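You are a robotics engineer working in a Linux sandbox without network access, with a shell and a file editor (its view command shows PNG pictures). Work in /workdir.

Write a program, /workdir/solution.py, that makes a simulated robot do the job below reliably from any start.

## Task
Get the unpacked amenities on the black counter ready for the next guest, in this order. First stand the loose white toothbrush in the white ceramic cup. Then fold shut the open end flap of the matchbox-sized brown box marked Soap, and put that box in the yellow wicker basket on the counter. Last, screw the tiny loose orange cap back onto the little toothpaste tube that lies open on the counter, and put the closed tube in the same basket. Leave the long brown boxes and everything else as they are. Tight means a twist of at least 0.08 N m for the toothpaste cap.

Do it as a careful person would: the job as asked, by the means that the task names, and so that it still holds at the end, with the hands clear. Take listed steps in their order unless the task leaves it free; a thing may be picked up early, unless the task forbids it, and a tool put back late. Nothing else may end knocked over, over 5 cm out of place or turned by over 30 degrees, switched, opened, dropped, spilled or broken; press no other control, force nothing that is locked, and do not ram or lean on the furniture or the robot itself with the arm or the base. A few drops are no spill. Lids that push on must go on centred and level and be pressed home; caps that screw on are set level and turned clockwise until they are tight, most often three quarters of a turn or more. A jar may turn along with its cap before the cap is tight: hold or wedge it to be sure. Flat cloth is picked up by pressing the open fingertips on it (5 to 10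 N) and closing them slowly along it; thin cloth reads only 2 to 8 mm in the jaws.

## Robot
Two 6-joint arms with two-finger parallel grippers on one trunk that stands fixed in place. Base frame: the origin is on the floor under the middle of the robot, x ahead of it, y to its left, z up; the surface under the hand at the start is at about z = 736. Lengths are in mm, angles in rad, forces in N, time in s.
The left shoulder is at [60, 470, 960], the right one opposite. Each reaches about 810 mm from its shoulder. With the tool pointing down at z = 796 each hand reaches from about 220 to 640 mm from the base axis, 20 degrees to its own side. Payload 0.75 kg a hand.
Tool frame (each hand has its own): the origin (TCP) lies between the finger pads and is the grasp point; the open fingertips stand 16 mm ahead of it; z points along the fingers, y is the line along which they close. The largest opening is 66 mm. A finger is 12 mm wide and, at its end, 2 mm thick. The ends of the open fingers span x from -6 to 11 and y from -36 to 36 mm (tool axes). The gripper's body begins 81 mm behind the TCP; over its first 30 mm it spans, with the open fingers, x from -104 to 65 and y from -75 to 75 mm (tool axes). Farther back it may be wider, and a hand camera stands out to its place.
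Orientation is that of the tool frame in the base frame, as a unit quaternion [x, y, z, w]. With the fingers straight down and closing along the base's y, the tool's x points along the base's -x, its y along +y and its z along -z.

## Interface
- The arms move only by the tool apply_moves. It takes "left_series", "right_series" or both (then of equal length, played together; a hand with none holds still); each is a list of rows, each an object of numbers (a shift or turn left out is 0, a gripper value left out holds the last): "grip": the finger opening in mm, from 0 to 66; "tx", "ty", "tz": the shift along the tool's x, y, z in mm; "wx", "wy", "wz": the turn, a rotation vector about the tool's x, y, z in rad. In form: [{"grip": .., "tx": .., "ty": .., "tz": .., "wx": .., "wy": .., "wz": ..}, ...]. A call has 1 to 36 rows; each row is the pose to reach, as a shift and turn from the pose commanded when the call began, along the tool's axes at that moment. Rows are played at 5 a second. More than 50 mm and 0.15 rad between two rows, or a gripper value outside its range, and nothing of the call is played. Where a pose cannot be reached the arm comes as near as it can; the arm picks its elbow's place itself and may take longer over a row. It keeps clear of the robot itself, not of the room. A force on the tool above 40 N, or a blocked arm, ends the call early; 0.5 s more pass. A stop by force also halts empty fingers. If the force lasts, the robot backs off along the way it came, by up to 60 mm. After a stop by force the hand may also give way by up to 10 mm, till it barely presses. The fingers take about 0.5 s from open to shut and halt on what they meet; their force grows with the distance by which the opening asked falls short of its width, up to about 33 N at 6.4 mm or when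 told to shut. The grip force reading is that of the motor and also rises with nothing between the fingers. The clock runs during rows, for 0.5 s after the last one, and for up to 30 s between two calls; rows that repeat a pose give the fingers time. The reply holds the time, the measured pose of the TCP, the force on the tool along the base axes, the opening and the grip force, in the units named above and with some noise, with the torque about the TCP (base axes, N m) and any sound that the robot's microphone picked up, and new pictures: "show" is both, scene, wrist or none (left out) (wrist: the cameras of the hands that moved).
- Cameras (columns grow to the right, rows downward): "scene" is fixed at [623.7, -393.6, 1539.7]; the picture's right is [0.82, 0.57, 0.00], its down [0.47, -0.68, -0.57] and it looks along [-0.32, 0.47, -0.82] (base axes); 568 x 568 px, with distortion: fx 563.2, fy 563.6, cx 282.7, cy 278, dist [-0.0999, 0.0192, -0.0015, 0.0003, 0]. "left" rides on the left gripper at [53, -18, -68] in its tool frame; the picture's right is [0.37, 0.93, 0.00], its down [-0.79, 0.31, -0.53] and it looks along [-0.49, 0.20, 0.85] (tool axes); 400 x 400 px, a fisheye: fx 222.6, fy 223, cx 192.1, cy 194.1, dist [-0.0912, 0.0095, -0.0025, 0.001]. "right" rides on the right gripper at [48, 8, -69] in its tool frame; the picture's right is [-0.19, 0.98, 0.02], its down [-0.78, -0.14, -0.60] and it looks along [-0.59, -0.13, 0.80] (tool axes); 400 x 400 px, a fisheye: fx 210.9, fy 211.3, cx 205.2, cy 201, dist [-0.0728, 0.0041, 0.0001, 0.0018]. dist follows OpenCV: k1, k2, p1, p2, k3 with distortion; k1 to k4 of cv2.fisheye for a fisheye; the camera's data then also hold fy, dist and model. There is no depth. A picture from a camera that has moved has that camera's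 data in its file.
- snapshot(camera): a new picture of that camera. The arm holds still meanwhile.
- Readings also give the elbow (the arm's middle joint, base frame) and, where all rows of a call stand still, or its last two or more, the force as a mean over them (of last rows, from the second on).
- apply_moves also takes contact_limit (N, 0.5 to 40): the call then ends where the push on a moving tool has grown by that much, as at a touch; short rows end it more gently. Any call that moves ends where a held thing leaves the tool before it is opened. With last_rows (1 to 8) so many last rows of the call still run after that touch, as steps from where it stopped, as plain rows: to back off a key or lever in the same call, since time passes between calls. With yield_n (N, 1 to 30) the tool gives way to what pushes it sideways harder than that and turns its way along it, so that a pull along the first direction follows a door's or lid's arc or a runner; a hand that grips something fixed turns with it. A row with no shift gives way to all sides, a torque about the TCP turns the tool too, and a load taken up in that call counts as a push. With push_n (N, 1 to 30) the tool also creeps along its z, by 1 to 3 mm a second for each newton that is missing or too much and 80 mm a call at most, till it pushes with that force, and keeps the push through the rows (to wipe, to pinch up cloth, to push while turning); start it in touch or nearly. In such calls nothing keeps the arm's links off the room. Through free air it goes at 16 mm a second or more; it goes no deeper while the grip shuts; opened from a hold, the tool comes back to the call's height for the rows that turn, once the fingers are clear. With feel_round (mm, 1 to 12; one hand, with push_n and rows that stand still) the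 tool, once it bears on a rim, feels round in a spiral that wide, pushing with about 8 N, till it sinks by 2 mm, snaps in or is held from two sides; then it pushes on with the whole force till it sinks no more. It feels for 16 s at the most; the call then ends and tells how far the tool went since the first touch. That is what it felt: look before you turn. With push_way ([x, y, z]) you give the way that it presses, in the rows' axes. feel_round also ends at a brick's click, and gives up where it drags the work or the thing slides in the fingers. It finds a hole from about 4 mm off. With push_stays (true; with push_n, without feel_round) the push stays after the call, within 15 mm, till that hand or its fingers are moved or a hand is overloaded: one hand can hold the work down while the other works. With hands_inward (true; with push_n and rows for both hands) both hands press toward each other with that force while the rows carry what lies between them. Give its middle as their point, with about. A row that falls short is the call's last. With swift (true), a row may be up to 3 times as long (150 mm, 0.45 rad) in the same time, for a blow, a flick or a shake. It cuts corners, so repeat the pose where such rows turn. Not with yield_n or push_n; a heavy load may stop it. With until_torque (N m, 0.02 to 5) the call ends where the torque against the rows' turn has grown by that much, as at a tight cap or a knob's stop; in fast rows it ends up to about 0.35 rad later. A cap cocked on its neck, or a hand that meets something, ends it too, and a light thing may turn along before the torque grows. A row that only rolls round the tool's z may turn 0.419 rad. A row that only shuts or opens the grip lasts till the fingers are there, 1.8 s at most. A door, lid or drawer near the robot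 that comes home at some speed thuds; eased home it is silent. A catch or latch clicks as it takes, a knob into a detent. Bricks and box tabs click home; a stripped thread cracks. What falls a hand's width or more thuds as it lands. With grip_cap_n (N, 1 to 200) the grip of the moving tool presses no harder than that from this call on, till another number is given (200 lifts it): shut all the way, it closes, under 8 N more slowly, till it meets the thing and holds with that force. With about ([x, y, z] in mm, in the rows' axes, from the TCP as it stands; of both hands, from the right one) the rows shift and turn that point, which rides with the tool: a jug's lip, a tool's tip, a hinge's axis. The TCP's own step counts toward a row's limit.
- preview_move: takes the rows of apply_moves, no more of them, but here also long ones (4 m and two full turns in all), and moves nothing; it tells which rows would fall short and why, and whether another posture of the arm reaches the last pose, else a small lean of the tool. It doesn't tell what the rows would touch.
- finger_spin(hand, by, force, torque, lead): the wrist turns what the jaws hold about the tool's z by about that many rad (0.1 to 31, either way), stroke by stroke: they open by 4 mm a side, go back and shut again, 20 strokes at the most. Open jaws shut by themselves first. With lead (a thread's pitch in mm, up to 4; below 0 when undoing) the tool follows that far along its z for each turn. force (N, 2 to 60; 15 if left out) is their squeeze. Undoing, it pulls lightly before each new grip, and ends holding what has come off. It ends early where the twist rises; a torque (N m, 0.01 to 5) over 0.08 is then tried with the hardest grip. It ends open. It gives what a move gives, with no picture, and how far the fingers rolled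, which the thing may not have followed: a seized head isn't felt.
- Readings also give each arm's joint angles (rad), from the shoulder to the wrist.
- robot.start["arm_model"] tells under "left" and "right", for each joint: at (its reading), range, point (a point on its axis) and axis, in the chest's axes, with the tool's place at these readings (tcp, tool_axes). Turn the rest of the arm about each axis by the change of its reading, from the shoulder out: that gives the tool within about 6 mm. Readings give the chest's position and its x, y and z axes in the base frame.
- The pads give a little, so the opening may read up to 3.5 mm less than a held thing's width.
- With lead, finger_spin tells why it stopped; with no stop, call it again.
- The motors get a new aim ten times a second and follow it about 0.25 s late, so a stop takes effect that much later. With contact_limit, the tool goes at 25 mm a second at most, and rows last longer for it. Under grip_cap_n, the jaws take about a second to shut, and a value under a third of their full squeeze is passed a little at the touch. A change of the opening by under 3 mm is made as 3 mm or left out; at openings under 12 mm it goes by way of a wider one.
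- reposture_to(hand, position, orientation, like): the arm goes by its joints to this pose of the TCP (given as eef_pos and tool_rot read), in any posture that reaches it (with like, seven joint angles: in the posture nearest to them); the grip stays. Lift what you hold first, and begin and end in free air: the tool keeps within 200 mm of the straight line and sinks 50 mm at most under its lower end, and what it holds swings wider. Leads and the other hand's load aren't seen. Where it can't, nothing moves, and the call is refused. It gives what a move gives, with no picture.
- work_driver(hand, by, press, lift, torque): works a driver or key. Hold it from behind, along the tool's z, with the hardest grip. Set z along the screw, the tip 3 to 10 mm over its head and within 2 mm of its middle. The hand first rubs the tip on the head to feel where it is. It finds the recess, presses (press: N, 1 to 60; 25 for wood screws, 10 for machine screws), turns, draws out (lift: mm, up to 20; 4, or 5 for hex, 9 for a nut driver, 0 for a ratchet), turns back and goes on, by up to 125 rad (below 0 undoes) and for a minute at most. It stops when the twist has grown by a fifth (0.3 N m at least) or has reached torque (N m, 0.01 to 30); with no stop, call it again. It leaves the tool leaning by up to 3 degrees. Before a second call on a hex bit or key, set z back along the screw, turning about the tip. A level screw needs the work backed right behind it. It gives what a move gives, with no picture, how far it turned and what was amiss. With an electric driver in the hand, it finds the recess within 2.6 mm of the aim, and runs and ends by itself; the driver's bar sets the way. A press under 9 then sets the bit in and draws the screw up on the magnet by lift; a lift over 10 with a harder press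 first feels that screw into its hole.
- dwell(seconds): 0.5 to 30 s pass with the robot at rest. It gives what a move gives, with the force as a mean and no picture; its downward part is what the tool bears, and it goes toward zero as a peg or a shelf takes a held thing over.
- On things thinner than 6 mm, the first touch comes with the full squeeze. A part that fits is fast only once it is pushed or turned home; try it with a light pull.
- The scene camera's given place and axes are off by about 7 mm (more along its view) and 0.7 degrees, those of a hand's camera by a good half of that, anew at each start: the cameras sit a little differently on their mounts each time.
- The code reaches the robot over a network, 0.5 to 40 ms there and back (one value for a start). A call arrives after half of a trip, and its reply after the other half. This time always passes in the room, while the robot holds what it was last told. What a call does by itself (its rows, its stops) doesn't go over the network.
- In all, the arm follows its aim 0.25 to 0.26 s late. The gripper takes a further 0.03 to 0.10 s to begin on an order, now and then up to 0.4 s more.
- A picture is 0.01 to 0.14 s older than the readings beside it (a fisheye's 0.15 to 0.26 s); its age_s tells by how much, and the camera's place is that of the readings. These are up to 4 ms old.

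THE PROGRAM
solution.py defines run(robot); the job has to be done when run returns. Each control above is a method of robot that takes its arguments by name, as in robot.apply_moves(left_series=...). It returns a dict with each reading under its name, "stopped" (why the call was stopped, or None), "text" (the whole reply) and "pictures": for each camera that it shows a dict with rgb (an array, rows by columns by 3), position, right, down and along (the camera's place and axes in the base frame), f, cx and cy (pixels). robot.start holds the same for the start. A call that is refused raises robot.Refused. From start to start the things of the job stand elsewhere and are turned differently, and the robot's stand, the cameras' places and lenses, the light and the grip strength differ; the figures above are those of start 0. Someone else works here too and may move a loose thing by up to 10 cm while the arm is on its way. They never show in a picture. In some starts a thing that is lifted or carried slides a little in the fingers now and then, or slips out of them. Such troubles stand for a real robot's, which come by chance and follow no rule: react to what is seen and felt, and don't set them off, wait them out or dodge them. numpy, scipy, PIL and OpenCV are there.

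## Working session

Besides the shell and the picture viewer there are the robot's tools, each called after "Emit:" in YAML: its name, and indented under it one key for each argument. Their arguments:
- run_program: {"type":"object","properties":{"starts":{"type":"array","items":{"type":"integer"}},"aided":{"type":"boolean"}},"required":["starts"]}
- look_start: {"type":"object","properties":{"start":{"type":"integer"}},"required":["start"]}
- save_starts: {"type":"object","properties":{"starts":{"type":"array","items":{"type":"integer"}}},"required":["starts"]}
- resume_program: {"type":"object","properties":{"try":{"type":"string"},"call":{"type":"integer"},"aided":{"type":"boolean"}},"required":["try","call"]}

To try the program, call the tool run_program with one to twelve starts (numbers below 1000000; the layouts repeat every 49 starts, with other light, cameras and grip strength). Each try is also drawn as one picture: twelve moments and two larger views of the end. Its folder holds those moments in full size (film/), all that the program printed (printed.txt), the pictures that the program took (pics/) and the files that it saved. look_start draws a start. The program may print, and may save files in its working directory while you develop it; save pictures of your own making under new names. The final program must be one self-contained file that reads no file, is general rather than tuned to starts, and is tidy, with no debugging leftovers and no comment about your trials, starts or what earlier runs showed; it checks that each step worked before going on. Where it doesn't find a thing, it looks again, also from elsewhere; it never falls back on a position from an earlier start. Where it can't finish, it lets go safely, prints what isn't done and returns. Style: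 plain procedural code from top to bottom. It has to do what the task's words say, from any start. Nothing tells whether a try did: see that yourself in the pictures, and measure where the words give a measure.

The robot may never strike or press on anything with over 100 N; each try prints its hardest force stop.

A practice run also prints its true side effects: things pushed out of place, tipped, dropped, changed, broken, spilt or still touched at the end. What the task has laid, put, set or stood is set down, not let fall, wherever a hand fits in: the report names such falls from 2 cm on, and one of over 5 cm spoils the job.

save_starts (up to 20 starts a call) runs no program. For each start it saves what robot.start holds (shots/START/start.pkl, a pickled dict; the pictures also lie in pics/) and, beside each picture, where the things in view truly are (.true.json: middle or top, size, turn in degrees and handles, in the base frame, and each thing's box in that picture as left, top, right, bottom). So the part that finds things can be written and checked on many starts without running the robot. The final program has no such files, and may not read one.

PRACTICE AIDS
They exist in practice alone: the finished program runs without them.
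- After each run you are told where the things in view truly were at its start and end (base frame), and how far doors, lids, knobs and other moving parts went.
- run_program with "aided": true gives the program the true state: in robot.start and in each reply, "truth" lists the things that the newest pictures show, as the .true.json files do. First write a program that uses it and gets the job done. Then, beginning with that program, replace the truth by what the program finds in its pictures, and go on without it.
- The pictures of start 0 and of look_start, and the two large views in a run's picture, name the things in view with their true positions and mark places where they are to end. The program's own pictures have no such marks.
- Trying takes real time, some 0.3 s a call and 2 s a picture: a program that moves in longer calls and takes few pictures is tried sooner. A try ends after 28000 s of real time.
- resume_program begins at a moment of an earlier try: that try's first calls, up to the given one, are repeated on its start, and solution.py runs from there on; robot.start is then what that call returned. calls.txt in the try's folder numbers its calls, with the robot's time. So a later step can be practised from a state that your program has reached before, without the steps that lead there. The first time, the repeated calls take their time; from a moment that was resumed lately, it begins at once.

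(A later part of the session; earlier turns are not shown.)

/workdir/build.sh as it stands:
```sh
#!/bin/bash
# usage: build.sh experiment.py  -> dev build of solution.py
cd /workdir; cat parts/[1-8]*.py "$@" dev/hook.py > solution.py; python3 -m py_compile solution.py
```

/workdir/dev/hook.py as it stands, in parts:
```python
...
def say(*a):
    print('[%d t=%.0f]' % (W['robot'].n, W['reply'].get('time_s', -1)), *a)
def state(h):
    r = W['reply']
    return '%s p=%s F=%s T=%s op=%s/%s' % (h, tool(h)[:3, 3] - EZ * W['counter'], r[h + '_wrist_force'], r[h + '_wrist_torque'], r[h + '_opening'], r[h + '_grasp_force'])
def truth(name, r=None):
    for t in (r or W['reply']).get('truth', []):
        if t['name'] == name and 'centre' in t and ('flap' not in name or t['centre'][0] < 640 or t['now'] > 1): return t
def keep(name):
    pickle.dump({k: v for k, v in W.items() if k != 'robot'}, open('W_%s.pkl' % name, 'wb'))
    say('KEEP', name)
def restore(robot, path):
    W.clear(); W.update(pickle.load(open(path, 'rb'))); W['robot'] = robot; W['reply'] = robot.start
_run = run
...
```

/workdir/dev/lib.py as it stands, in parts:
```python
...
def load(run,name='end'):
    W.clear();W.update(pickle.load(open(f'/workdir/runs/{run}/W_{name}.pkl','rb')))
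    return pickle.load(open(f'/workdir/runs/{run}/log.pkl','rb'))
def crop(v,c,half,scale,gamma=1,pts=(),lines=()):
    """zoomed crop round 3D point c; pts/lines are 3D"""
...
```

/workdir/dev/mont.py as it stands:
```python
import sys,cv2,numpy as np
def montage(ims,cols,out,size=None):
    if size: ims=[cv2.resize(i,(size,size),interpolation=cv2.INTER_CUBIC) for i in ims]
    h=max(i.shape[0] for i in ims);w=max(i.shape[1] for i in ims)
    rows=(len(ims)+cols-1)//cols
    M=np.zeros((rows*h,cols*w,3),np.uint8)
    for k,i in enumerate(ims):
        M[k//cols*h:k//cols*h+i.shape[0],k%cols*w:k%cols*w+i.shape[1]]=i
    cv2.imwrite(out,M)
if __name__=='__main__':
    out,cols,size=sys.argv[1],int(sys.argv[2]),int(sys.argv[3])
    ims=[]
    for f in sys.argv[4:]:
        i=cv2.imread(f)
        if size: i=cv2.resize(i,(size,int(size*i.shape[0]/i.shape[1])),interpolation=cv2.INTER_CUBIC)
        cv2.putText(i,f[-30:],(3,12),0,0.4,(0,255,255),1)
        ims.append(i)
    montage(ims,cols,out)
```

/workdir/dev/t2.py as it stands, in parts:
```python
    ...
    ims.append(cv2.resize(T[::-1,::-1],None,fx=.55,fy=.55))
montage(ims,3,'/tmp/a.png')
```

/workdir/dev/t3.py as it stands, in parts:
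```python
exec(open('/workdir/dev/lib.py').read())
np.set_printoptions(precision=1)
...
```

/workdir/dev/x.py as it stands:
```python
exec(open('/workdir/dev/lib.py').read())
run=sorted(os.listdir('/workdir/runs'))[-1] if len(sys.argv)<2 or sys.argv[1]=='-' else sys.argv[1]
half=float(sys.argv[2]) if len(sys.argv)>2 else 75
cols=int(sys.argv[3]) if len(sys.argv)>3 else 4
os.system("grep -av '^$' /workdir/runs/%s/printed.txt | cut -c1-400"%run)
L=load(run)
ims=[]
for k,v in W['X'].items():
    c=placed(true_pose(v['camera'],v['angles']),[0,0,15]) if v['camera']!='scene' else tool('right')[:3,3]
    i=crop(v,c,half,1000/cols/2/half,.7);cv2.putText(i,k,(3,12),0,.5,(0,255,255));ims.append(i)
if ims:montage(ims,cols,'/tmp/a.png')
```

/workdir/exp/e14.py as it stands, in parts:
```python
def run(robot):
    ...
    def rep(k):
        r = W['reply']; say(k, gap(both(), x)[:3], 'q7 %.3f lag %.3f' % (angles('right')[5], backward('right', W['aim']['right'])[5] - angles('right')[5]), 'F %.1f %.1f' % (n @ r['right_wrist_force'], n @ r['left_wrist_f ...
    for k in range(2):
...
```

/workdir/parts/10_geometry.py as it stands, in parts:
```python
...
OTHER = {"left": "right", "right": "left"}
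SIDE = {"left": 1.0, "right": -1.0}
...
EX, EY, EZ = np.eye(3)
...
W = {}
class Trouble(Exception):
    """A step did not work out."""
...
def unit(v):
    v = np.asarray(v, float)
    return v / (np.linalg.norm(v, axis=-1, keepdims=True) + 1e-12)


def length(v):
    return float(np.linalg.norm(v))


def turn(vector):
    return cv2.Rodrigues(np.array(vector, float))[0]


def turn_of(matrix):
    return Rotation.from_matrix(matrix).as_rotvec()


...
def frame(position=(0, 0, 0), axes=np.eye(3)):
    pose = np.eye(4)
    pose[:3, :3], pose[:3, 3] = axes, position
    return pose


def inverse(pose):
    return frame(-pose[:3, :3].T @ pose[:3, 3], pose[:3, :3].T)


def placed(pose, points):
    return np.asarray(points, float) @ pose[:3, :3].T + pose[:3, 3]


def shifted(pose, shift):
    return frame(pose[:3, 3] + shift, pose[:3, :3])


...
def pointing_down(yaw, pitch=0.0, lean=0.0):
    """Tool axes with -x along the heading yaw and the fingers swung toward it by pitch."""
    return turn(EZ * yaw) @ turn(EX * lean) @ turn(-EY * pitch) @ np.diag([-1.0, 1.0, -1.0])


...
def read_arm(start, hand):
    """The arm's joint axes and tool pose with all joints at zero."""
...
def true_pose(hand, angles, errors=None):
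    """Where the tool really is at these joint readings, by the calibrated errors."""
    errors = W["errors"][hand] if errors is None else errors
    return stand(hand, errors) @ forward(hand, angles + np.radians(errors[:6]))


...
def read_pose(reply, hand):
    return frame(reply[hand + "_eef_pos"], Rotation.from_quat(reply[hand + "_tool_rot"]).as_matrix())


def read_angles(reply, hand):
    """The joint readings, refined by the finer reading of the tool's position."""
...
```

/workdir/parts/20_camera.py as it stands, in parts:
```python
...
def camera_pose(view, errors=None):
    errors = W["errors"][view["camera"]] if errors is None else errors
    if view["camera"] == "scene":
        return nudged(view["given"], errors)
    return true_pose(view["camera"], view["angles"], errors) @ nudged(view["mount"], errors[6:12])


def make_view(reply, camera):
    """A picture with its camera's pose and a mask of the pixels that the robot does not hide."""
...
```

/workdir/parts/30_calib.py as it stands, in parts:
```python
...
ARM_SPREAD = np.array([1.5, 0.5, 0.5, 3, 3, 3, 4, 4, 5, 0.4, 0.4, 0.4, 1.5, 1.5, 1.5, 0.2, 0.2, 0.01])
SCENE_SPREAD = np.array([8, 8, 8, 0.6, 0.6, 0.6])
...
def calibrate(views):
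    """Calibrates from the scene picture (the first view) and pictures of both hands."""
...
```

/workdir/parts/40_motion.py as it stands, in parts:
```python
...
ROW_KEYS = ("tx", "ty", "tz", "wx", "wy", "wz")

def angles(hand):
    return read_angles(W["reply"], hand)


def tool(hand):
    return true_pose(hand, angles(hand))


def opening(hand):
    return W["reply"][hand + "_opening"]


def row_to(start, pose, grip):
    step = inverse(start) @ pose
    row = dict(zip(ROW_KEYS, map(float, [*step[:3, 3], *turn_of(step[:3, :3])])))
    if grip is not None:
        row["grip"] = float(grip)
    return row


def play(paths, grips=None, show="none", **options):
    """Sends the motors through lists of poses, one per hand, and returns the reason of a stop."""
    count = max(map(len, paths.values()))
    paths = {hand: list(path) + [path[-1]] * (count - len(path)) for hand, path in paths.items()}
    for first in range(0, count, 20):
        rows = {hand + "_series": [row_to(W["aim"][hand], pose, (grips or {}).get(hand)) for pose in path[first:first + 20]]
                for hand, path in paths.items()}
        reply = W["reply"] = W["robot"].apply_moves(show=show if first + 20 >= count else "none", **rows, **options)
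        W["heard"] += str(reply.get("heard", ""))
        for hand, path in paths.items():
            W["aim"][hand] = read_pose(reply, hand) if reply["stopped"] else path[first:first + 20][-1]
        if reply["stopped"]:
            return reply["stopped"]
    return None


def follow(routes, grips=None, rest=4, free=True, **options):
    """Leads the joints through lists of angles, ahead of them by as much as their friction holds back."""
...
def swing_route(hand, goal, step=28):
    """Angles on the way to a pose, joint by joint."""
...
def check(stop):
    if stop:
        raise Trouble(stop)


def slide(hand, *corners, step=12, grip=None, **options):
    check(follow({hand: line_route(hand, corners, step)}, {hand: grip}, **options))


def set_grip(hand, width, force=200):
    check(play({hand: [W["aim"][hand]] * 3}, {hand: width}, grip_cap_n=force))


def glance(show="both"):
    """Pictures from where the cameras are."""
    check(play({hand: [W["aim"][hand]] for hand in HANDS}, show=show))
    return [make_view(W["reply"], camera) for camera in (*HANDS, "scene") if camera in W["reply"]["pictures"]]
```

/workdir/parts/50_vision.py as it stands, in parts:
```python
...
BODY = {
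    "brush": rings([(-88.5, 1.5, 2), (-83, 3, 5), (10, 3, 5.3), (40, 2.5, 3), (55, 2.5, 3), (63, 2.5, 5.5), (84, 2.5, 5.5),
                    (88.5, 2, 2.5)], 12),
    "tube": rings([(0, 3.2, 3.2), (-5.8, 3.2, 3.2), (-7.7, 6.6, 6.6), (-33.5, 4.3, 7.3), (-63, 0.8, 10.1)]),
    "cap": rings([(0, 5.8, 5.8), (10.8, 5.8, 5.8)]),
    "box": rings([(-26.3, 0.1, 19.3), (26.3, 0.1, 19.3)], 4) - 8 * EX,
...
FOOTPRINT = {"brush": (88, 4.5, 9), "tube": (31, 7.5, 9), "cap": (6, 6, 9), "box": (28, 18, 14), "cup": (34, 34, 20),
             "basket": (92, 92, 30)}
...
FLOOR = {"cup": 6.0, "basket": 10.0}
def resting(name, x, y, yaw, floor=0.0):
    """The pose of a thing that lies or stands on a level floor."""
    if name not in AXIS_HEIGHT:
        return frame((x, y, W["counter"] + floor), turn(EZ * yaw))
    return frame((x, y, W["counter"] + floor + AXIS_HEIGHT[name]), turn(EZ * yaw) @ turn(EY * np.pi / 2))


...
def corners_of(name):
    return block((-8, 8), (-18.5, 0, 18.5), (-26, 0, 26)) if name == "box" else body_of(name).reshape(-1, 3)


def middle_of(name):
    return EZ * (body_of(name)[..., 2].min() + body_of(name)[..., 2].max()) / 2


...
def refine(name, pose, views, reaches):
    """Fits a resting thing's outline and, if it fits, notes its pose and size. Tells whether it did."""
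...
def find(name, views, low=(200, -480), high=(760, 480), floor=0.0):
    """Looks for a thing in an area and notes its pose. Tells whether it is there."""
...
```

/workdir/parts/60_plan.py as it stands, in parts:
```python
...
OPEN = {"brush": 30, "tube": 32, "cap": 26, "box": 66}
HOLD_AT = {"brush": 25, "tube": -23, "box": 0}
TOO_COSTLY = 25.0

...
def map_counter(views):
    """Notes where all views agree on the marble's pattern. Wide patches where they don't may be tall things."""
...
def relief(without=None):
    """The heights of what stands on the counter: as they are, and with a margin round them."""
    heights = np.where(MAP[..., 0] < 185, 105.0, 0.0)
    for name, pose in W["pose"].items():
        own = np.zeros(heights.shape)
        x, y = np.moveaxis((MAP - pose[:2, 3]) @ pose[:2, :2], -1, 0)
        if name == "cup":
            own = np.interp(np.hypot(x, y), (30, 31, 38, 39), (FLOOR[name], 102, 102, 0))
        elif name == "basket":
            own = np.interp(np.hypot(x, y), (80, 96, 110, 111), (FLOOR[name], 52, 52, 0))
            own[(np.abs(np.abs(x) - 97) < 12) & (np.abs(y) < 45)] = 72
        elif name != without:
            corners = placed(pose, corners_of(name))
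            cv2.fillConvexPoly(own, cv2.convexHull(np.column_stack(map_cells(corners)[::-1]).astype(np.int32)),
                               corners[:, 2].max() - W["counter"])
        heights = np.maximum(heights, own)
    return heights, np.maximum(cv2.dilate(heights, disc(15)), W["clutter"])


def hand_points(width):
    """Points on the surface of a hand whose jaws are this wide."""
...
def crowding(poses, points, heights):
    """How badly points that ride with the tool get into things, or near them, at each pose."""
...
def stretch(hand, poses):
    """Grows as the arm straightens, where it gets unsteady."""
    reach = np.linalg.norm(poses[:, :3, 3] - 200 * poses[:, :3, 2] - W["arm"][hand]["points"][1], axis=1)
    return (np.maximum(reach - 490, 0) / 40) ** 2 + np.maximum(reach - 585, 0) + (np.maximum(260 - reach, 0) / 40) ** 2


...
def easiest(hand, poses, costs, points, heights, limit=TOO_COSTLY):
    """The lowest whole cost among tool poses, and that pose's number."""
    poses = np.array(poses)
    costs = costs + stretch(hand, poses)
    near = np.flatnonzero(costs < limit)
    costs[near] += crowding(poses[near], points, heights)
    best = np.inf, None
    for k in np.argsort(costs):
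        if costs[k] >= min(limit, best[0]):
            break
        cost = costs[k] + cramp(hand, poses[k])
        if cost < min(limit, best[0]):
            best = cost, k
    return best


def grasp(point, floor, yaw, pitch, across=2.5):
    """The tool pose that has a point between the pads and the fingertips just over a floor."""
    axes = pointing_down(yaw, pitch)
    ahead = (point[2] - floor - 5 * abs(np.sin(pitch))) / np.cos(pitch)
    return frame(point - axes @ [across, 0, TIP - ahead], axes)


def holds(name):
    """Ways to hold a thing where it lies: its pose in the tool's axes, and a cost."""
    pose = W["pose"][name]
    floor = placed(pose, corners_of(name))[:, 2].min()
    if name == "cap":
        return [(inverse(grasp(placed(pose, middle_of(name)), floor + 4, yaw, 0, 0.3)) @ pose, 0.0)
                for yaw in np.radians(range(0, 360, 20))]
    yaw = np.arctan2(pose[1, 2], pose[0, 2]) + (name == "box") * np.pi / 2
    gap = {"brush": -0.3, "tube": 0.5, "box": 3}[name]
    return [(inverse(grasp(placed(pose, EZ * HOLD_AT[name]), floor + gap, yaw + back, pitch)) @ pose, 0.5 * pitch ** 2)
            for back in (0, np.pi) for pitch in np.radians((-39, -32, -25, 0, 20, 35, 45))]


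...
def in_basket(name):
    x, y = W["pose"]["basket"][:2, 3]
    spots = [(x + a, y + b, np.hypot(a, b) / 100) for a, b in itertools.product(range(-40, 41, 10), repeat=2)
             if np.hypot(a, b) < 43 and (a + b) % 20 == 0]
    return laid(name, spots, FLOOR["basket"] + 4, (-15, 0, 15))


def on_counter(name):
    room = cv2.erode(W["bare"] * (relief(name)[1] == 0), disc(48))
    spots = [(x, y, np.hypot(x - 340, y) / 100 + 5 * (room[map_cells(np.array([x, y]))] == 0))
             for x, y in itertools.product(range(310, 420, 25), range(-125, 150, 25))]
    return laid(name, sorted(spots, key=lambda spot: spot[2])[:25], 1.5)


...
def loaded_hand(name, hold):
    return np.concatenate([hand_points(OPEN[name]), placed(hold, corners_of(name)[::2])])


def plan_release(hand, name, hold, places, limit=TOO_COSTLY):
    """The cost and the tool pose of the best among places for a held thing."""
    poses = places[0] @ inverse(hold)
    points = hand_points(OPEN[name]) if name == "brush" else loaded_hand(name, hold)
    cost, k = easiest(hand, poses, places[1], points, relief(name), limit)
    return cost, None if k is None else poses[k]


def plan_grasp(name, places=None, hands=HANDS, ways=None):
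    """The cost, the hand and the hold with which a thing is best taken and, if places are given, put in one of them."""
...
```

```bash
cd /workdir && python3 - <<'EOF'
s=open('parts/60_plan.py').read()
s=s.replace('''    costs = costs + stretch(hand, poses)
''','''    turns = np.linalg.norm(poses[:, :3, :3] - tool(hand)[:3, :3], axis=(1, 2))
    costs = costs + stretch(hand, poses) + 0.2 * turns + 2.5 * (1 + poses[:, 2, 2]) ** 2
''')
s=s.replace('''    """Ways to hold a thing where it lies: its pose in the tool's axes, and a cost."""
    pose = W["pose"][name]
    floor = placed(pose, corners_of(name))[:, 2].min()
''','''    """Ways to hold a thing: its pose in the tool's axes, and a cost."""
    pose, floor = resting(name, 0, 0, 0), W["counter"]
''')
s=s.replace('''    yaw = np.arctan2(pose[1, 2], pose[0, 2]) + (name == "box") * np.pi / 2
    gap = {"brush": -0.3, "tube": 0.5, "box": 3}[name]
    return [(inverse(grasp(placed(pose, EZ * HOLD_AT[name]), floor + gap, yaw + back, pitch)) @ pose, 0.5 * pitch ** 2)
''','''    along, gap, yaw, cost = {"brush": (25, 0, 0, 3), "tube": (-23, 0.5, 0, 0.5), "box": (0, 3, np.pi / 2, 0.5)}[name]
    return [(inverse(grasp(placed(pose, EZ * along), floor + gap, yaw + back, pitch)) @ pose, cost * pitch ** 2)
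''')
s=s.replace('HOLD_AT = {"brush": 25, "tube": -23, "box": 0}\n','')
s=s.replace("elif name != without:","elif name != without and name not in W[\"held\"].values():")
open('parts/60_plan.py','w').write(s)
s=open('parts/40_motion.py').read()
s=s.replace('''def angles(hand):
    return read_angles(W["reply"], hand)
''','''def angles(hand):
    return W["angles"][hand]
''')
s=s.replace('''def row_to(''','''def note(reply):
    W["reply"], W["angles"] = reply, {hand: read_angles(reply, hand) for hand in HANDS}
    W["heard"] += str(reply.get("heard", ""))
    return reply


def row_to(''')
s=s.replace('''        reply = W["reply"] = W["robot"].apply_moves(show=show if first + 20 >= count else "none", **rows, **options)
        W["heard"] += str(reply.get("heard", ""))
''','''        reply = note(W["robot"].apply_moves(show=show if first + 20 >= count else "none", **rows, **options))
''')
s=s.replace('''def glance(show="both"):
    """Pictures from where the cameras are."""
    check(play({hand: [W["aim"][hand]] for hand in HANDS}, show=show))
    return [make_view(W["reply"], camera) for camera in (*HANDS, "scene") if camera in W["reply"]["pictures"]]
''','''def last_views():
    return [make_view(W["reply"], camera) for camera in ("scene", *HANDS) if camera in W["reply"]["pictures"]]


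def glance(show="both", hands=HANDS):
    """Pictures from where the cameras are."""
    check(play({hand: [W["aim"][hand]] for hand in hands}, show=show))
    return last_views()
''')
open('parts/40_motion.py','w').write(s)
EOF
cat > parts/70_handle.py <<'EOF'
# ------------------------------------------------------------ looking round

# Stops of the right hand, which the left one mirrors: x, y, height, yaw, pitch and lean.
TOUR = ((380, 140, 130, -80, 0, 0), (440, 210, 220, -25, 0, 10), (330, 150, 190, 0, 0, -15), (480, 150, 260, 10, 35, 0),
        (430, 150, 140, 35, 0, 0), (340, 260, 130, 70, 0, 20), (380, 150, 120, 130, 0, 0), (400, 180, 180, 175, -20, 0))
PARK = (290, 250, 260, 30, 25, 0)
SURVEYS = (((420, 250, 240, 60, 20, 0), (340, 130, 230, 0, 20, 0), PARK),
           ((480, 340, 260, 40, 15, 0), (490, 140, 250, 20, 30, 0), (320, 140, 230, 120, 0, 0), PARK))


def stop_pose(hand, x, y, height, yaw, pitch, lean):
    side = SIDE[hand]
    return frame((x, side * y, W["counter"] + height), pointing_down(*np.radians([-side * yaw, pitch, -side * lean])))


def high_route(hand, goal):
    """A swing to a pose, with the shoulder raised midway by as much as it takes to clear what stands there."""
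    route, name = np.array(swing_route(hand, goal)), W["held"][hand]
    points, heights = loaded_hand(name, W["hold"][hand]) if name else hand_points(66), relief()
    options = []
    for rise in np.arange(0, 0.5, 0.07):
        way = np.linspace(angles(hand), route[-1], len(route) + int(40 * rise) + 1)
        way[:, 1] -= rise * np.sin(np.linspace(0, np.pi, len(way)))
        poses = np.array([shifted(true_pose(hand, q), -20 * EZ) for q in way])
        options.append((crowding(poses, points, heights).max() + 3 * rise, list(way[1:])))
        if options[-1][0] <= 3 * rise:
            break
    return min(options, key=lambda option: option[0])[1]


def travel(goals, grips=None, **options):
    check(follow({hand: high_route(hand, goal) for hand, goal in goals.items()}, grips, **options))


def tour(stops):
    """Takes both hands through stops and returns their pictures, with the scene's at the end."""
    views = []
    for stop in stops:
        travel({hand: stop_pose(hand, *stop) for hand in HANDS}, {hand: 66 for hand in HANDS if not W["held"][hand]},
               show="both" if stop is PARK else "wrist")
        views += last_views()
    return views


def find_again(name, views):
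    """Looks for a thing round the place where it was last seen."""
    pose = W["pose"].get(name)
    if pose is None:
        return False
    floor, reach = placed(pose, corners_of(name))[:, 2].min() - W["counter"], 140 + FOOTPRINT[name][0]
    return find(name, views, pose[:3, 3] - reach, pose[:3, 3] + reach, FLOOR["basket"] * (floor > 6))


def lies_in_basket(name, views):
    middle = W["pose"]["basket"][:3, 3]
    return (find(name, views, middle - 110, middle + 110, FLOOR["basket"])
            and length((placed(W["pose"][name], middle_of(name)) - middle)[:2]) < 85)


def look_until(seen, words):
    """Looks from where the cameras are, then from other places, until a test on the pictures holds."""
    if not (seen(glance()) or any(seen(tour(stops)) for stops in SURVEYS)):
        raise Trouble("cannot see " + words)


def locate(name):
    look_until(lambda views: find_again(name, views) or find(name, views), "the " + name)


# ------------------------------------------------------- taking and putting

SQUEEZE = {"brush": 200, "tube": 200, "cap": 20, "box": 6}
HELD_WIDTH = {"brush": (2, 14), "tube": (5, 20), "cap": (5, 14), "box": (42, 58)}


def holder(name):
    return next((hand for hand in HANDS if W["held"][hand] == name), None)


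def confirm_hold(hand):
    name = W["held"][hand]
    if not HELD_WIDTH[name][0] < opening(hand) < HELD_WIDTH[name][1]:
        raise Trouble("the %s is not in the %s hand" % (name, hand))


def apart(a, b):
    """How far two poses are from each other, with a turn counted at 40 mm from its axis."""
    return length(a[:3, 3] - b[:3, 3]) + 40 * length(turn_of(a[:3, :3].T @ b[:3, :3]))


def hover_over(name, plan):
    """Brings the open hand over a thing, again if that has moved meanwhile. Returns the hand and the hold."""
    for _ in range(4):
        _, hand, hold = plan()
        if hand is None:
            raise Trouble("no hand can get at the " + name)
        planned, other = W["pose"][name], OTHER[hand]
        if not W["held"][other] and apart(tool(other), stop_pose(other, *PARK)) > 30:
            travel({other: stop_pose(other, *PARK)})
        travel({hand: shifted(planned @ inverse(hold), EZ * 70)}, {hand: 66})
        locate(name)
        if apart(planned, W["pose"][name]) < 12 and tool(hand)[2, 3] < planned[2, 3] + 120:
            return hand, hold
    raise Trouble("the %s does not stay in its place" % name)


def come_down(hand, name, hold, heights, aside=(0, 0, 0)):
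    """Lowers the hand to a thing in steps, and aims anew from pictures while it is well above it."""
    for height in heights:
        slide(hand, shifted(W["pose"][name] @ frame(aside) @ inverse(hold), EZ * height), step=4 + height / 5,
              grip=OPEN[name] if height < 30 else None, show="wrist" if height > 15 else "none")
        if height > 15 and not refine(name, W["pose"][name], last_views(), (3, 1.5, 1)):
            print("No close fit of the", name)


def lift(hand, name, hold):
    W["held"][hand], W["hold"][hand] = name, frame((inverse(tool(hand)) @ W["pose"][name])[:3, 3] * (1, 0, 1), hold[:3, :3])
    confirm_hold(hand)
    slide(hand, shifted(tool(hand), EZ * 60))
    confirm_hold(hand)


def take(name, plan):
    hand, hold = hover_over(name, plan)
    come_down(hand, name, hold, (40, 20, 9, 3, 0))
    set_grip(hand, 0, SQUEEZE[name])
    lift(hand, name, hold)


def measure_brush(hand, views):
    """Finds how far the brush has slid and swung in the fingers."""


def put(name, places, holder_name=None):
    """Sets a held thing down in the best of its places, after a last look at the cup or basket that takes it."""
    hand = holder(name)
    for _ in range(4):
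        _, goal = plan_release(hand, name, W["hold"][hand], places(name))
        if goal is None:
            raise Trouble("the %s hand cannot set the %s down" % (hand, name))
        up = (goal @ W["hold"][hand])[:3, 2] * 120 if places is in_cup else EZ * 75
        travel({hand: shifted(goal, up)})
        confirm_hold(hand)
        if not holder_name:
            break
        planned, hold = W["pose"][holder_name], W["hold"][hand]
        locate(holder_name)
        if name == "brush":
            measure_brush(hand, last_views())
        if length((W["pose"][holder_name] - planned)[:3, 3]) < 4 and apart(hold, W["hold"][hand]) < 3 \
                and apart(tool(hand), shifted(goal, up)) < 30:
            break
    slide(hand, shifted(goal, unit(up) * 12), step=10)
    slide(hand, goal, step=4)
    confirm_hold(hand)
    set_grip(hand, OPEN[name])
    W["held"][hand], W["pose"][name] = None, goal @ W["hold"][hand]
    back = goal @ frame(-70 * EZ) if places is in_cup else goal
    slide(hand, back, shifted(back, EZ * 70))


def carry(name, places, holder_name=None):
    if not holder(name):
        take(name, lambda: plan_grasp(name, places(name)))
    put(name, places, holder_name)


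def lay_ready(name, hand, hold):
    """Lays a thing on the counter where a hand can take it with a given hold."""
    poses, costs = on_counter(name)
    heights, points = relief(name), hand_points(OPEN[name])
    costs = np.array([easiest(hand, [pose @ inverse(hold)], cost, points, heights, 12)[0] for pose, cost in zip(poses, costs)])
    carry(name, lambda _: (poses, costs))


def stow(name, places, holder_name):
    """Puts a thing in the cup or basket, by way of the counter and another hold where that is much easier."""
    hand, targets = holder(name), places(name)
    direct = (plan_release(hand, name, W["hold"][hand], targets) if hand else plan_grasp(name, targets))[0]
    if direct > 8:
        cost, hand, hold = min(((cost + plan_release(hand, name, hold, targets)[0], hand, hold)
                                for hand in HANDS for hold, cost in holds(name)), key=lambda option: option[0])
        if cost + 4 < min(direct, TOO_COSTLY):
            lay_ready(name, hand, hold)
    carry(name, places, holder_name)
    travel({hand: stop_pose(hand, *PARK) for hand in HANDS}, {hand: 66 for hand in HANDS})


def shut_flap():
    """Wipes the flap down with one finger, then squeezes the box end to end until the flap clicks home."""
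    def plan():
        whole = plan_grasp("box", in_basket("box"))
        return whole if whole[0] < 10 else plan_grasp("box")

    hand, hold = hover_over("box", plan)
    come_down(hand, "box", hold, (45, 31), -5.5 * EZ)
    come_down(hand, "box", hold, (15, 8, 3, 0), -1.5 * EZ)
    W["heard"] = ""
    for force in (5, 9, 14, 20):
        set_grip(hand, 0, force)
        if "click" in W["heard"]:
            set_grip(hand, 0, SQUEEZE["box"])
            W["shut"] = True
            return lift(hand, "box", hold)
    raise Trouble("the flap did not click shut")


EOF
cat > parts/85_job.py <<'EOF'
# ------------------------------------------------------------------ the job

def begin(robot):
    start = robot.start
    W.clear()
    W.update(robot=robot, counter=736.0, heard="", scale=1.0, pose={}, hold={}, held=dict.fromkeys(HANDS), clutter=0.0,
             shut=False, arm={hand: read_arm(start, hand) for hand in HANDS},
             aim={hand: read_pose(start, hand) for hand in HANDS},
             sag={hand: np.array([0, -0.008, 0, 0, 0, 0]) for hand in HANDS},
             errors={"left": 0 * ARM_SPREAD, "right": 0 * ARM_SPREAD, "scene": 0 * SCENE_SPREAD})
    note(start)


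def get_bearings():
    views = last_views() + tour(TOUR)
    survey = tour(SURVEYS[0])
    print("calibration", calibrate(views + survey), len(W["views"]))
    for view in survey:
        view["pose"] = camera_pose(view)
    for name in BODY:
        find(name, survey)
    map_counter(W["views"])


EOF
cat > exp/e18.py <<'EOF'
def run(robot):
    begin(robot); get_bearings(); keep('cal')
    stow('brush', in_cup, 'cup'); W['B'] = glance(); say(truth('toothbrush')); keep('brush')
    shut_flap(); say(state(holder('box')))
    stow('box', in_basket, 'basket'); say(lies_in_basket('box', glance()), W['debug']); keep('box')
EOF
sed -i "s/W\['robot'\] = robot; W\['reply'\] = robot.start/W['robot'] = robot; note(robot.start)/" dev/hook.py
./build.sh exp/e18.py
```

```text
(no output)
```

Emit:
run_program:
  starts: [1,11]
  aided: true

```text
start 1: the program ran to its end; ended at 129 s after 44 calls; force stops 0; side effects: soap tipped; soap box is still touched; soap box flap is still touched; picture: runs/024_start1/film.png
truly, at the start (base frame, mm): toothbrush middle [465.0, -210.0, 740.0], turned 110.0 degrees; toothbrush cup top [607.0, -216.0, 739.0], turned -106.0 degrees; right end flap middle [412.0, 103.0, 755.0], turned to 128.4 degrees (shut 0.0, open 165.0); soap box middle [409.0, 135.0, 741.0], turned -84.0 degrees; counter basket middle [589.0, 8.0, 768.0], turned -112.0 degrees; toothpaste tube middle [398.0, -69.0, 740.0], turned -3.0 degrees; toothpaste cap middle [354.0, -91.0, 739.0], turned -65.0 degrees; toothbrush cup middle [607.0, -216.0, 783.0], turned -106.0 degrees; left end flap middle [406.0, 160.0, 741.0], turned to -0.0 degrees (shut 0.0, open 165.0); left end flap middle [695.0, -172.0, 739.0], turned to -0.0 degrees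 (shut 0.0, open 165.0)
truly, at the end (base frame, mm): toothbrush middle [615.0, -203.0, 819.0], turned 59.0 degrees; toothbrush cup top [607.0, -216.0, 739.0], turned -106.0 degrees; right end flap middle [412.0, 111.0, 739.0], turned to 165.0 degrees (shut 0.0, open 165.0); soap box middle [410.0, 130.0, 765.0], turned -81.0 degrees; counter basket middle [589.0, 8.0, 768.0], turned -112.0 degrees; toothpaste tube middle [398.0, -69.0, 740.0], turned -3.0 degrees; left end flap middle [409.0, 134.0, 790.0], turned to -0.0 degrees (shut 0.0, open 165.0); toothpaste cap middle [354.0, -91.0, 739.0], turned -65.0 degrees; small shampoo bottle middle [677.0, 184.0, 769.0], turned -137.0 degrees; shampoo bottle cap middle [677.0, 184.0, 801.0], turned -137.0 degrees; small body wash bottle middle [686.0, 247.0, 769.0], turned -37.0 degrees; body wash bottle cap middle [686.0, 247.0, 801.0], turned -37.0 degrees; small lotion bottle middle [681.0, 329.0, 769.0], turned -33.0 degrees; lotion bottle cap middle [681.0, 329.0, 801.0], turned -33.0 degrees; toothbrush cup middle [607.0, -216.0, 783.0], turned -106.0 degrees; folded hand towel middle [813.0, 176.0, 759.0]
truly, parts that move: right end flap turns from 0 (shut) to 165 (open) degrees: 128.4 at the start, 125 to 165 on the way, 165 at the end; left end flap turns from 0 (shut) to 165 (open) degrees: -0 at the start, -0 to -0 on the way, -0 at the end; left end flap turns from 0 (shut) to 165 (open) degrees: -0 at the start, -0 to -0 on the way, -0 at the end; left end flap turns from 0 (shut) to 165 (open) degrees: -0 at the start, -0 to -0 on the way, -0 at the end; right end flap turns from 0 (shut) to 165 (open) degrees: 128.4 at the start, 128.4 to 128.4 on the way, 128.4 at the end; right end flap turns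 from 0 (shut) to 165 (open) degrees: -0 at the start, -0 to -0 on the way, -0 at the end; middle drawer slides from 0 (shut) to 380 (open) mm: 0 at the start, 0 to 0 on the way, 0 at the end; spray bottle trigger turns from 0 (shut) to 20 (open) degrees: -0 at the start, -0 to -0 on the way, -0 at the end

start 11: the program ran to its end; ended at 132 s after 44 calls; force stops 0; side effects: soap tipped; soap box is still touched; soap box flap is still touched; picture: runs/024_start11/film.png
truly, at the start (base frame, mm): toothbrush middle [381.0, -254.0, 739.0], turned 4.0 degrees; toothbrush cup top [604.0, -304.0, 739.0], turned -77.0 degrees; right end flap middle [396.0, 30.0, 756.0], turned to 147.4 degrees (shut 0.0, open 165.0); soap box middle [404.0, 59.0, 741.0], turned -105.0 degrees; counter basket middle [557.0, -76.0, 768.0], turned -97.0 degrees; toothpaste tube middle [397.0, -141.0, 740.0], turned -3.0 degrees; toothbrush cup middle [604.0, -304.0, 783.0], turned -77.0 degrees; soap bar middle [404.0, 59.0, 740.0], turned -105.0 degrees; left end flap middle [411.0, 84.0, 740.0], turned to -0.0 degrees (shut 0.0, open 165.0); toothpaste cap middle [360.0, -160.0, 739.0], turned -128.0 degrees; small steel bin middle [646.0, -544.0, 817.0], turned -124.0 degrees; comb box middle [688.0, -325.0, 739.0], turned 84.0 degrees; left end flap middle [699.0, -230.0, 738.0], turned to -0.0 degrees (shut 0.0, open 165.0); travel dental kit box middle [759.0, -334.0, 743.0], turned -93.0 degrees
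truly, at the end (base frame, mm): toothbrush middle [618.0, -309.0, 819.0], turned -13.0 degrees; toothbrush cup top [604.0, -304.0, 739.0], turned -77.0 degrees; right end flap middle [397.0, 37.0, 738.0], turned to 165.0 degrees (shut 0.0, open 165.0); soap box middle [403.0, 56.0, 764.0], turned -109.0 degrees; counter basket middle [557.0, -76.0, 768.0], turned -97.0 degrees; toothpaste tube middle [397.0, -141.0, 740.0], turned -3.0 degrees; left end flap middle [404.0, 59.0, 790.0], turned to -0.0 degrees (shut 0.0, open 165.0); toothpaste cap middle [360.0, -160.0, 739.0], turned -128.0 degrees; small shampoo bottle middle [664.0, 119.0, 769.0], turned -80.0 degrees; shampoo bottle cap middle [664.0, 119.0, 801.0], turned -80.0 degrees; small body wash bottle middle [694.0, 178.0, 769.0], turned -113.0 degrees; body wash bottle cap middle [694.0, 178.0, 801.0], turned -113.0 degrees; small lotion bottle middle [664.0, 242.0, 769.0], turned -36.0 degrees; lotion bottle cap middle [664.0, 242.0, 801.0], turned -36.0 degrees; toothbrush cup middle [604.0, -304.0, 783.0], turned -77.0 degrees; right cabinet door middle [266.0, 88.0, 388.0], turned to 0.0 degrees (shut 0.0, open 100.0)
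truly, parts that move: right end flap turns from 0 (shut) to 165 (open) degrees: 147.4 at the start, 145.8 to 165 on the way, 165 at the end; left end flap turns from 0 (shut) to 165 (open) degrees: -0 at the start, -0 to -0 on the way, -0 at the end; left end flap turns from 0 (shut) to 165 (open) degrees: -0 at the start, -0 to -0 on the way, -0 at the end; left end flap turns from 0 (shut) to 165 (open) degrees: -0 at the start, -0 to -0 on the way, -0 at the end; right end flap turns from 0 (shut) to 165 (open) degrees: 147.4 at the start, 147.4 to 147.4 on the way, 147.4 at the end; top drawer slides from 0 (shut) to 380 (open) mm: 0 at the start, 0 to 0 on the way, 0 at the end; right end flap turns from 0 (shut) to 165 (open) degrees: -0 at the start, -0 to -0 on the way, -0 at the end; middle drawer slides from 0 (shut) to 380 (open) mm: 0 at the start, 0 to 0 on the way, 0 at the end
```

```bash
cd /workdir && cat > dev/p.py <<'EOF'
# usage: p.py run first last [cams] [size] [half]: montage of the program's pictures
exec(open('/workdir/dev/lib.py').read())
run=sys.argv[1];L=load(run);a,b=int(sys.argv[2]),int(sys.argv[3])
cams=sys.argv[4] if len(sys.argv)>4 else 'lr';size=int(sys.argv[5]) if len(sys.argv)>5 else 200;half=float(sys.argv[6]) if len(sys.argv)>6 else 130
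ims=[]
for i,(_,k,r) in enumerate(L):
    if a<=i<=b:
        for c in r['pictures']:
            if c[0] in cams:
                v=make_view(r,c)
                im=crop(v,[310,330],230,size/460,.7) if c=='scene' else crop(v,placed(v['hands'][c][0],[0,0,20]) if half<200 else [200,200],half,size/2/half,.7)
                cv2.putText(im,'%d%s'%(i,c[0]),(3,12),0,.45,(0,255,255));ims.append(im)
montage(ims,min(len(ims),1000//size),'/tmp/a.png')
EOF
cat > dev/o.sh <<'EOF'
#!/bin/bash
cd /workdir; n=${1:-$(ls runs | tail -1 | cut -c1-3)}
for d in runs/${n}*; do echo "== $d"; grep -av '^$' $d/printed.txt | grep -av KEEP | grep -av '^    ' | grep -av '^Traceback' | sed 's/File ".*solution.py", //' | cut -c1-${2:-220}; done
EOF
chmod +x dev/o.sh; dev/o.sh; python3 dev/p.py 024_start1 15 44 lr 200 200
```

```text
== runs/024_start1
calibration 0.47229892513575455 26
[32 t=106] {'name': 'toothbrush', 'centre': [615.0, -203.0, 819.0], 'size': [177.0, 10.0, 12.0], 'yaw': 59.0, 'tilt': 60, 'foot_top_z': [739.0, 899.0]}
  line 1246, in run
  line 1212, in run
  line 1182, in shut_flap
<run_path>.Trouble: the flap did not click shut
== runs/024_start11
calibration 0.4564633460254536 26
[32 t=107] {'name': 'toothbrush', 'centre': [618.0, -309.0, 819.0], 'size': [177.0, 10.0, 12.0], 'yaw': -13.0, 'tilt': 60, 'foot_top_z': [739.0, 898.0]}
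  line 1246, in run
  line 1212, in run
  line 1182, in shut_flap
<run_path>.Trouble: the flap did not click shut
```

View /tmp/a.png

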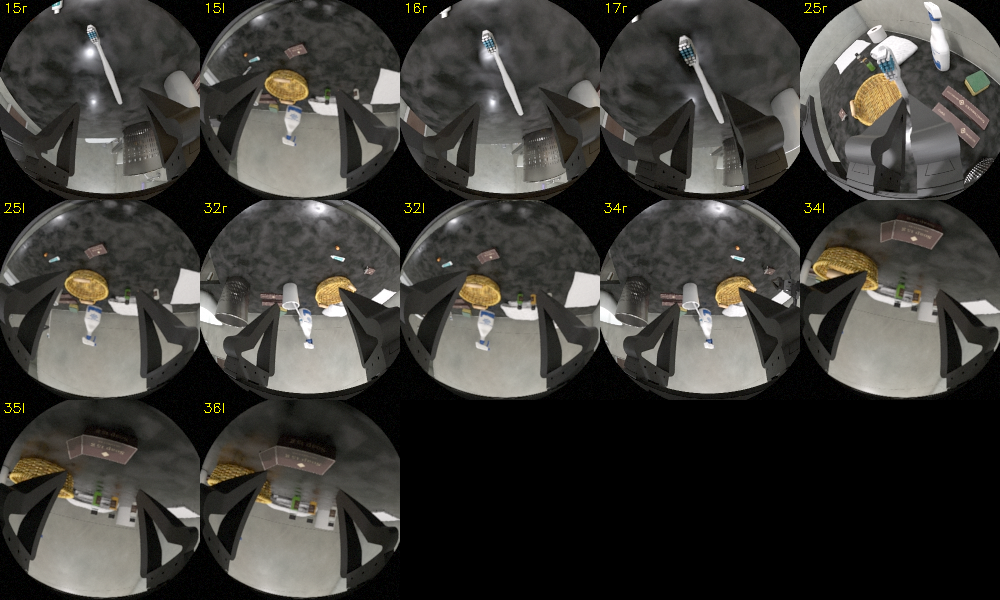

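```bash
cd /workdir && grep -av '^$' runs/021_start0/printed.txt | sed 's/T=[^]]*]//' | cut -c1-170; cat > dev/t1.py <<'EOF'
exec(open('/workdir/dev/lib.py').read())
L=load('021_start0')
ims=[]
for k,v in W['X'].items():
    i=crop(v,[320,165,748],85,250/170,.6);cv2.putText(i,k,(3,12),0,.5,(0,255,255));ims.append(i)
L=load('024_start1')
P=W['pose']['box']
for i in range(34,42):
    r=L[i][2];T=true_pose('left',read_angles(r,'left'));o=r['left_opening']
    print(i,placed(inverse(P)@T,[[2.5,-o/2,16],[2.5,o/2,16]]).ravel(),o,r['left_wrist_force'])
montage(ims[:8],4,'/tmp/a.png')
EOF
python3 dev/t1.py
```

```text
[4 t=39] 60 left p=[323.03 177.01  77.28] F=[2.4, -3.9, 6.2]  op=66.0/0.0 ([317.0, 180.0, 744.0], -97.0, 0) 121.2
[6 t=42] 35 left p=[321.88 177.19  52.1 ] F=[1.6, -1.9, 4.6]  op=66.0/0.1 ([317.0, 180.0, 744.0], -97.0, 0) 121.2
[8 t=45] 20 left p=[323.02 176.23  38.23] F=[-7.2, 8.5, 6.9]  op=66.0/0.0 ([317.0, 179.0, 744.0], -97.0, 0) 113.2
[10 t=48] 14 left p=[323.63 176.22  32.31] F=[2.6, -3.4, 5.8]  op=66.0/0.0 ([317.0, 179.0, 744.0], -97.0, 0) 73.1
[12 t=50] 10 left p=[321.7  177.37  26.03] F=[-3.5, 6.9, 7.7]  op=66.0/0.0 ([317.0, 184.0, 744.0], -97.0, 0) 47.1
[14 t=52] 6 left p=[323.52 177.77  23.46] F=[-7.8, 8.4, 7.6]  op=66.0/0.2 ([317.0, 184.0, 744.0], -96.0, 0) 39.6
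[16 t=55] 3 left p=[323.78 177.83  19.97] F=[-5.4, 8.4, 6.7]  op=66.0/0.1 ([317.0, 184.0, 744.0], -96.0, 0) 38.9
  [17] {'heard': 'click'}
[18 t=58] f5 left p=[323.88 177.62  20.07] F=[-4.1, 5.8, 6.3]  op=52.8/4.4 ([318.0, 182.0, 744.0], -96.0, 0) -0.0
[19 t=59] open left p=[323.73 177.8   19.93] F=[-5.4, 11.1, 6.4]  op=65.7/0.0 ([317.0, 182.0, 744.0], -96.0, 0) -0.0
[21 t=62] up left p=[320.89 174.95  61.02] F=[7.8, -10.7, -11.3]  op=65.7/0.0 ([317.0, 182.0, 744.0], -96.0, 0) -0.0
[21 t=62] KEEP end
34 [-68.64   4.13  34.8  -68.72   3.76 -31.3 ] 66.1 [-6.3, 12.5, 5.5]
35 [-44.39   1.16  29.48 -44.42   1.   -36.62] 66.1 [1.0, -4.1, 5.9]
36 [-30.2    1.66  27.96 -29.89   1.42 -38.14] 66.1 [0.2, -4.1, 5.2]
37 [-13.11   1.85  32.22 -13.01   1.8  -33.88] 66.1 [-6.7, 11.5, 7.8]
38 [-11.22   2.05  33.59 -10.69   2.25 -32.51] 66.1 [-5.9, 9.6, 9.3]
39 [ -2.09   1.63  33.87  -1.53   1.93 -32.23] 66.1 [-4.5, 4.9, 6.3]
40 [ -1.79   1.72  33.5   -1.4    1.75 -32.6 ] 66.1 [-4.7, 7.9, 11.6]
41 [ -1.8    1.72  15.25  -1.78   1.75 -11.35] 26.6 [-1.8, -1.0, 7.5]
```

View /tmp/a.png

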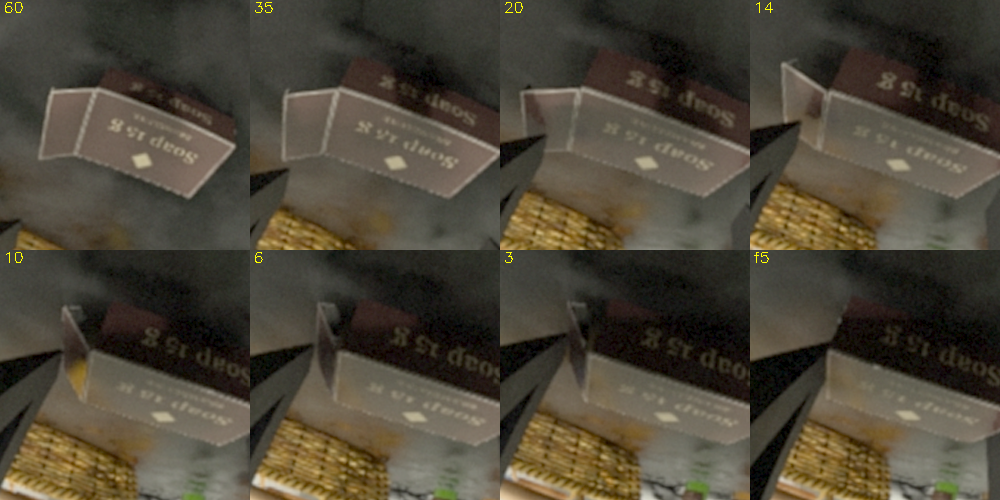

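```bash
cd /workdir && cat > exp/e19.py <<'EOF'
def run(robot):
    restore(robot, '/workdir/runs/024_start1/W_end.pkl')
    W['aim'] = {h: read_pose(robot.start, h) for h in HANDS}
    L = pickle.load(open('/workdir/runs/024_start1/log.pkl', 'rb'))
    A = {h: read_pose(L[0][2], h) for h in HANDS}
    for n, k, r in L[:37]:
        for h in HANDS:
            if h + '_series' in k:
                v = [k[h + '_series'][-1][a] for a in ROW_KEYS]; A[h] = A[h] @ frame(v[:3], turn(v[3:]))
    W['aim'] = A
    W['X'] = X = {}
    P = W['pose']['box']; T = tool('left')
    for dz in (8, 13, 16, 19, 22, 25, 0):
        slide('left', shifted(T, -EZ * dz + P[:3, 2] * 3.5), step=3, show='wrist'); X[str(dz)] = last_views()[0]
        b, f = truth('soap box'), truth('right end flap')
        say(dz, placed(inverse(P) @ tool('left'), [2.5, -33, 16]), b and (b['centre'], b['yaw'], b['tilt']), f and f['now'])
EOF
./build.sh exp/e19.py
```

```text
(no output)
```

Emit:
resume_program:
  try: "024_start1"
  call: 36
  aided: true

```text
start 1: the program ran to its end; ended at 128 s after 7 calls; force stops 0; side effects: none; picture: runs/025_start1/film.png
truly, at the start (base frame, mm): toothbrush middle [465.0, -210.0, 740.0], turned 110.0 degrees; toothbrush cup top [607.0, -216.0, 739.0], turned -106.0 degrees; right end flap middle [412.0, 103.0, 755.0], turned to 128.4 degrees (shut 0.0, open 165.0); soap box middle [409.0, 135.0, 741.0], turned -84.0 degrees; counter basket middle [589.0, 8.0, 768.0], turned -112.0 degrees; toothpaste tube middle [398.0, -69.0, 740.0], turned -3.0 degrees; toothpaste cap middle [354.0, -91.0, 739.0], turned -65.0 degrees; toothbrush cup middle [607.0, -216.0, 783.0], turned -106.0 degrees; left end flap middle [406.0, 160.0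, 741.0], turned to -0.0 degrees (shut 0.0, open 165.0); left end flap middle [695.0, -172.0, 739.0], turned to -0.0 degrees (shut 0.0, open 165.0)
truly, at the end (base frame, mm): toothbrush middle [615.0, -203.0, 819.0], turned 59.0 degrees; toothbrush cup top [607.0, -216.0, 739.0], turned -106.0 degrees; right end flap middle [409.0, 116.0, 757.0], turned to 155.7 degrees (shut 0.0, open 165.0); soap box middle [405.0, 146.0, 741.0], turned -84.0 degrees; counter basket middle [589.0, 8.0, 768.0], turned -112.0 degrees; toothpaste tube middle [398.0, -69.0, 740.0], turned -3.0 degrees; soap bar middle [408.0, 136.0, 741.0], turned -84.0 degrees; left end flap middle [403.0, 171.0, 741.0], turned to -0.0 degrees (shut 0.0, open 165.0); toothpaste cap middle [354.0, -91.0, 739.0], turned -65.0 degrees; small shampoo bottle middle [677.0, 184.0, 769.0], turned -137.0 degrees; shampoo bottle cap middle [677.0, 184.0, 801.0], turned -137.0 degrees; small body wash bottle middle [686.0, 247.0, 769.0], turned -37.0 degrees; body wash bottle cap middle [686.0, 247.0, 801.0], turned -37.0 degrees; small lotion bottle middle [681.0, 329.0, 769.0], turned -33.0 degrees; lotion bottle cap middle [681.0, 329.0, 801.0], turned -33.0 degrees; toothbrush cup middle [607.0, -216.0, 783.0], turned -106.0 degrees
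truly, parts that move: right end flap turns from 0 (shut) to 165 (open) degrees: 128.4 at the start, 128.3 to 155.7 on the way, 155.7 at the end; left end flap turns from 0 (shut) to 165 (open) degrees: -0 at the start, -0 to -0 on the way, -0 at the end; left end flap turns from 0 (shut) to 165 (open) degrees: -0 at the start, -0 to -0 on the way, -0 at the end; left end flap turns from 0 (shut) to 165 (open) degrees: -0 at the start, -0 to -0 on the way, -0 at the end; right end flap turns from 0 (shut) to 165 (open) degrees: 128.4 at the start, 128.4 to 128.4 on the way, 128.4 at the end; right end flap turns from 0 (shut) to 165 (open) degrees: -0 at the start, -0 to -0 on the way, -0 at the end; spray bottle trigger turns from 0 (shut) to 20 (open) degrees: -0 at the start, -0 to -0 on the way, -0 at the end
```

```bash
cd /workdir && python3 dev/x.py - 110 4
```

```text
[1 t=116] 8 [-16.84  -0.26  28.15] ([409.0, 135.0, 742.0], -84.0, 1) 128.4
[2 t=118] 13 [-15.37   0.18  30.28] ([409.0, 133.0, 745.0], -84.0, 9) 128.3
[3 t=120] 16 [-13.98   1.13  31.84] ([409.0, 131.0, 748.0], -83.0, 16) 128.3
[4 t=121] 19 [-11.5    2.18  31.9 ] ([409.0, 128.0, 752.0], -83.0, 28) 128.3
[5 t=123] 22 [-9.95  2.47 33.54] ([410.0, 125.0, 756.0], -84.0, 40) 128.3
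[6 t=125] 25 [-3.78  0.86 29.82] ([408.0, 123.0, 760.0], -84.0, 65) 149.9
[7 t=128] 0 [-26.23   1.78  29.01] ([405.0, 146.0, 741.0], -84.0, 0) 155.7
[7 t=128] KEEP end
```

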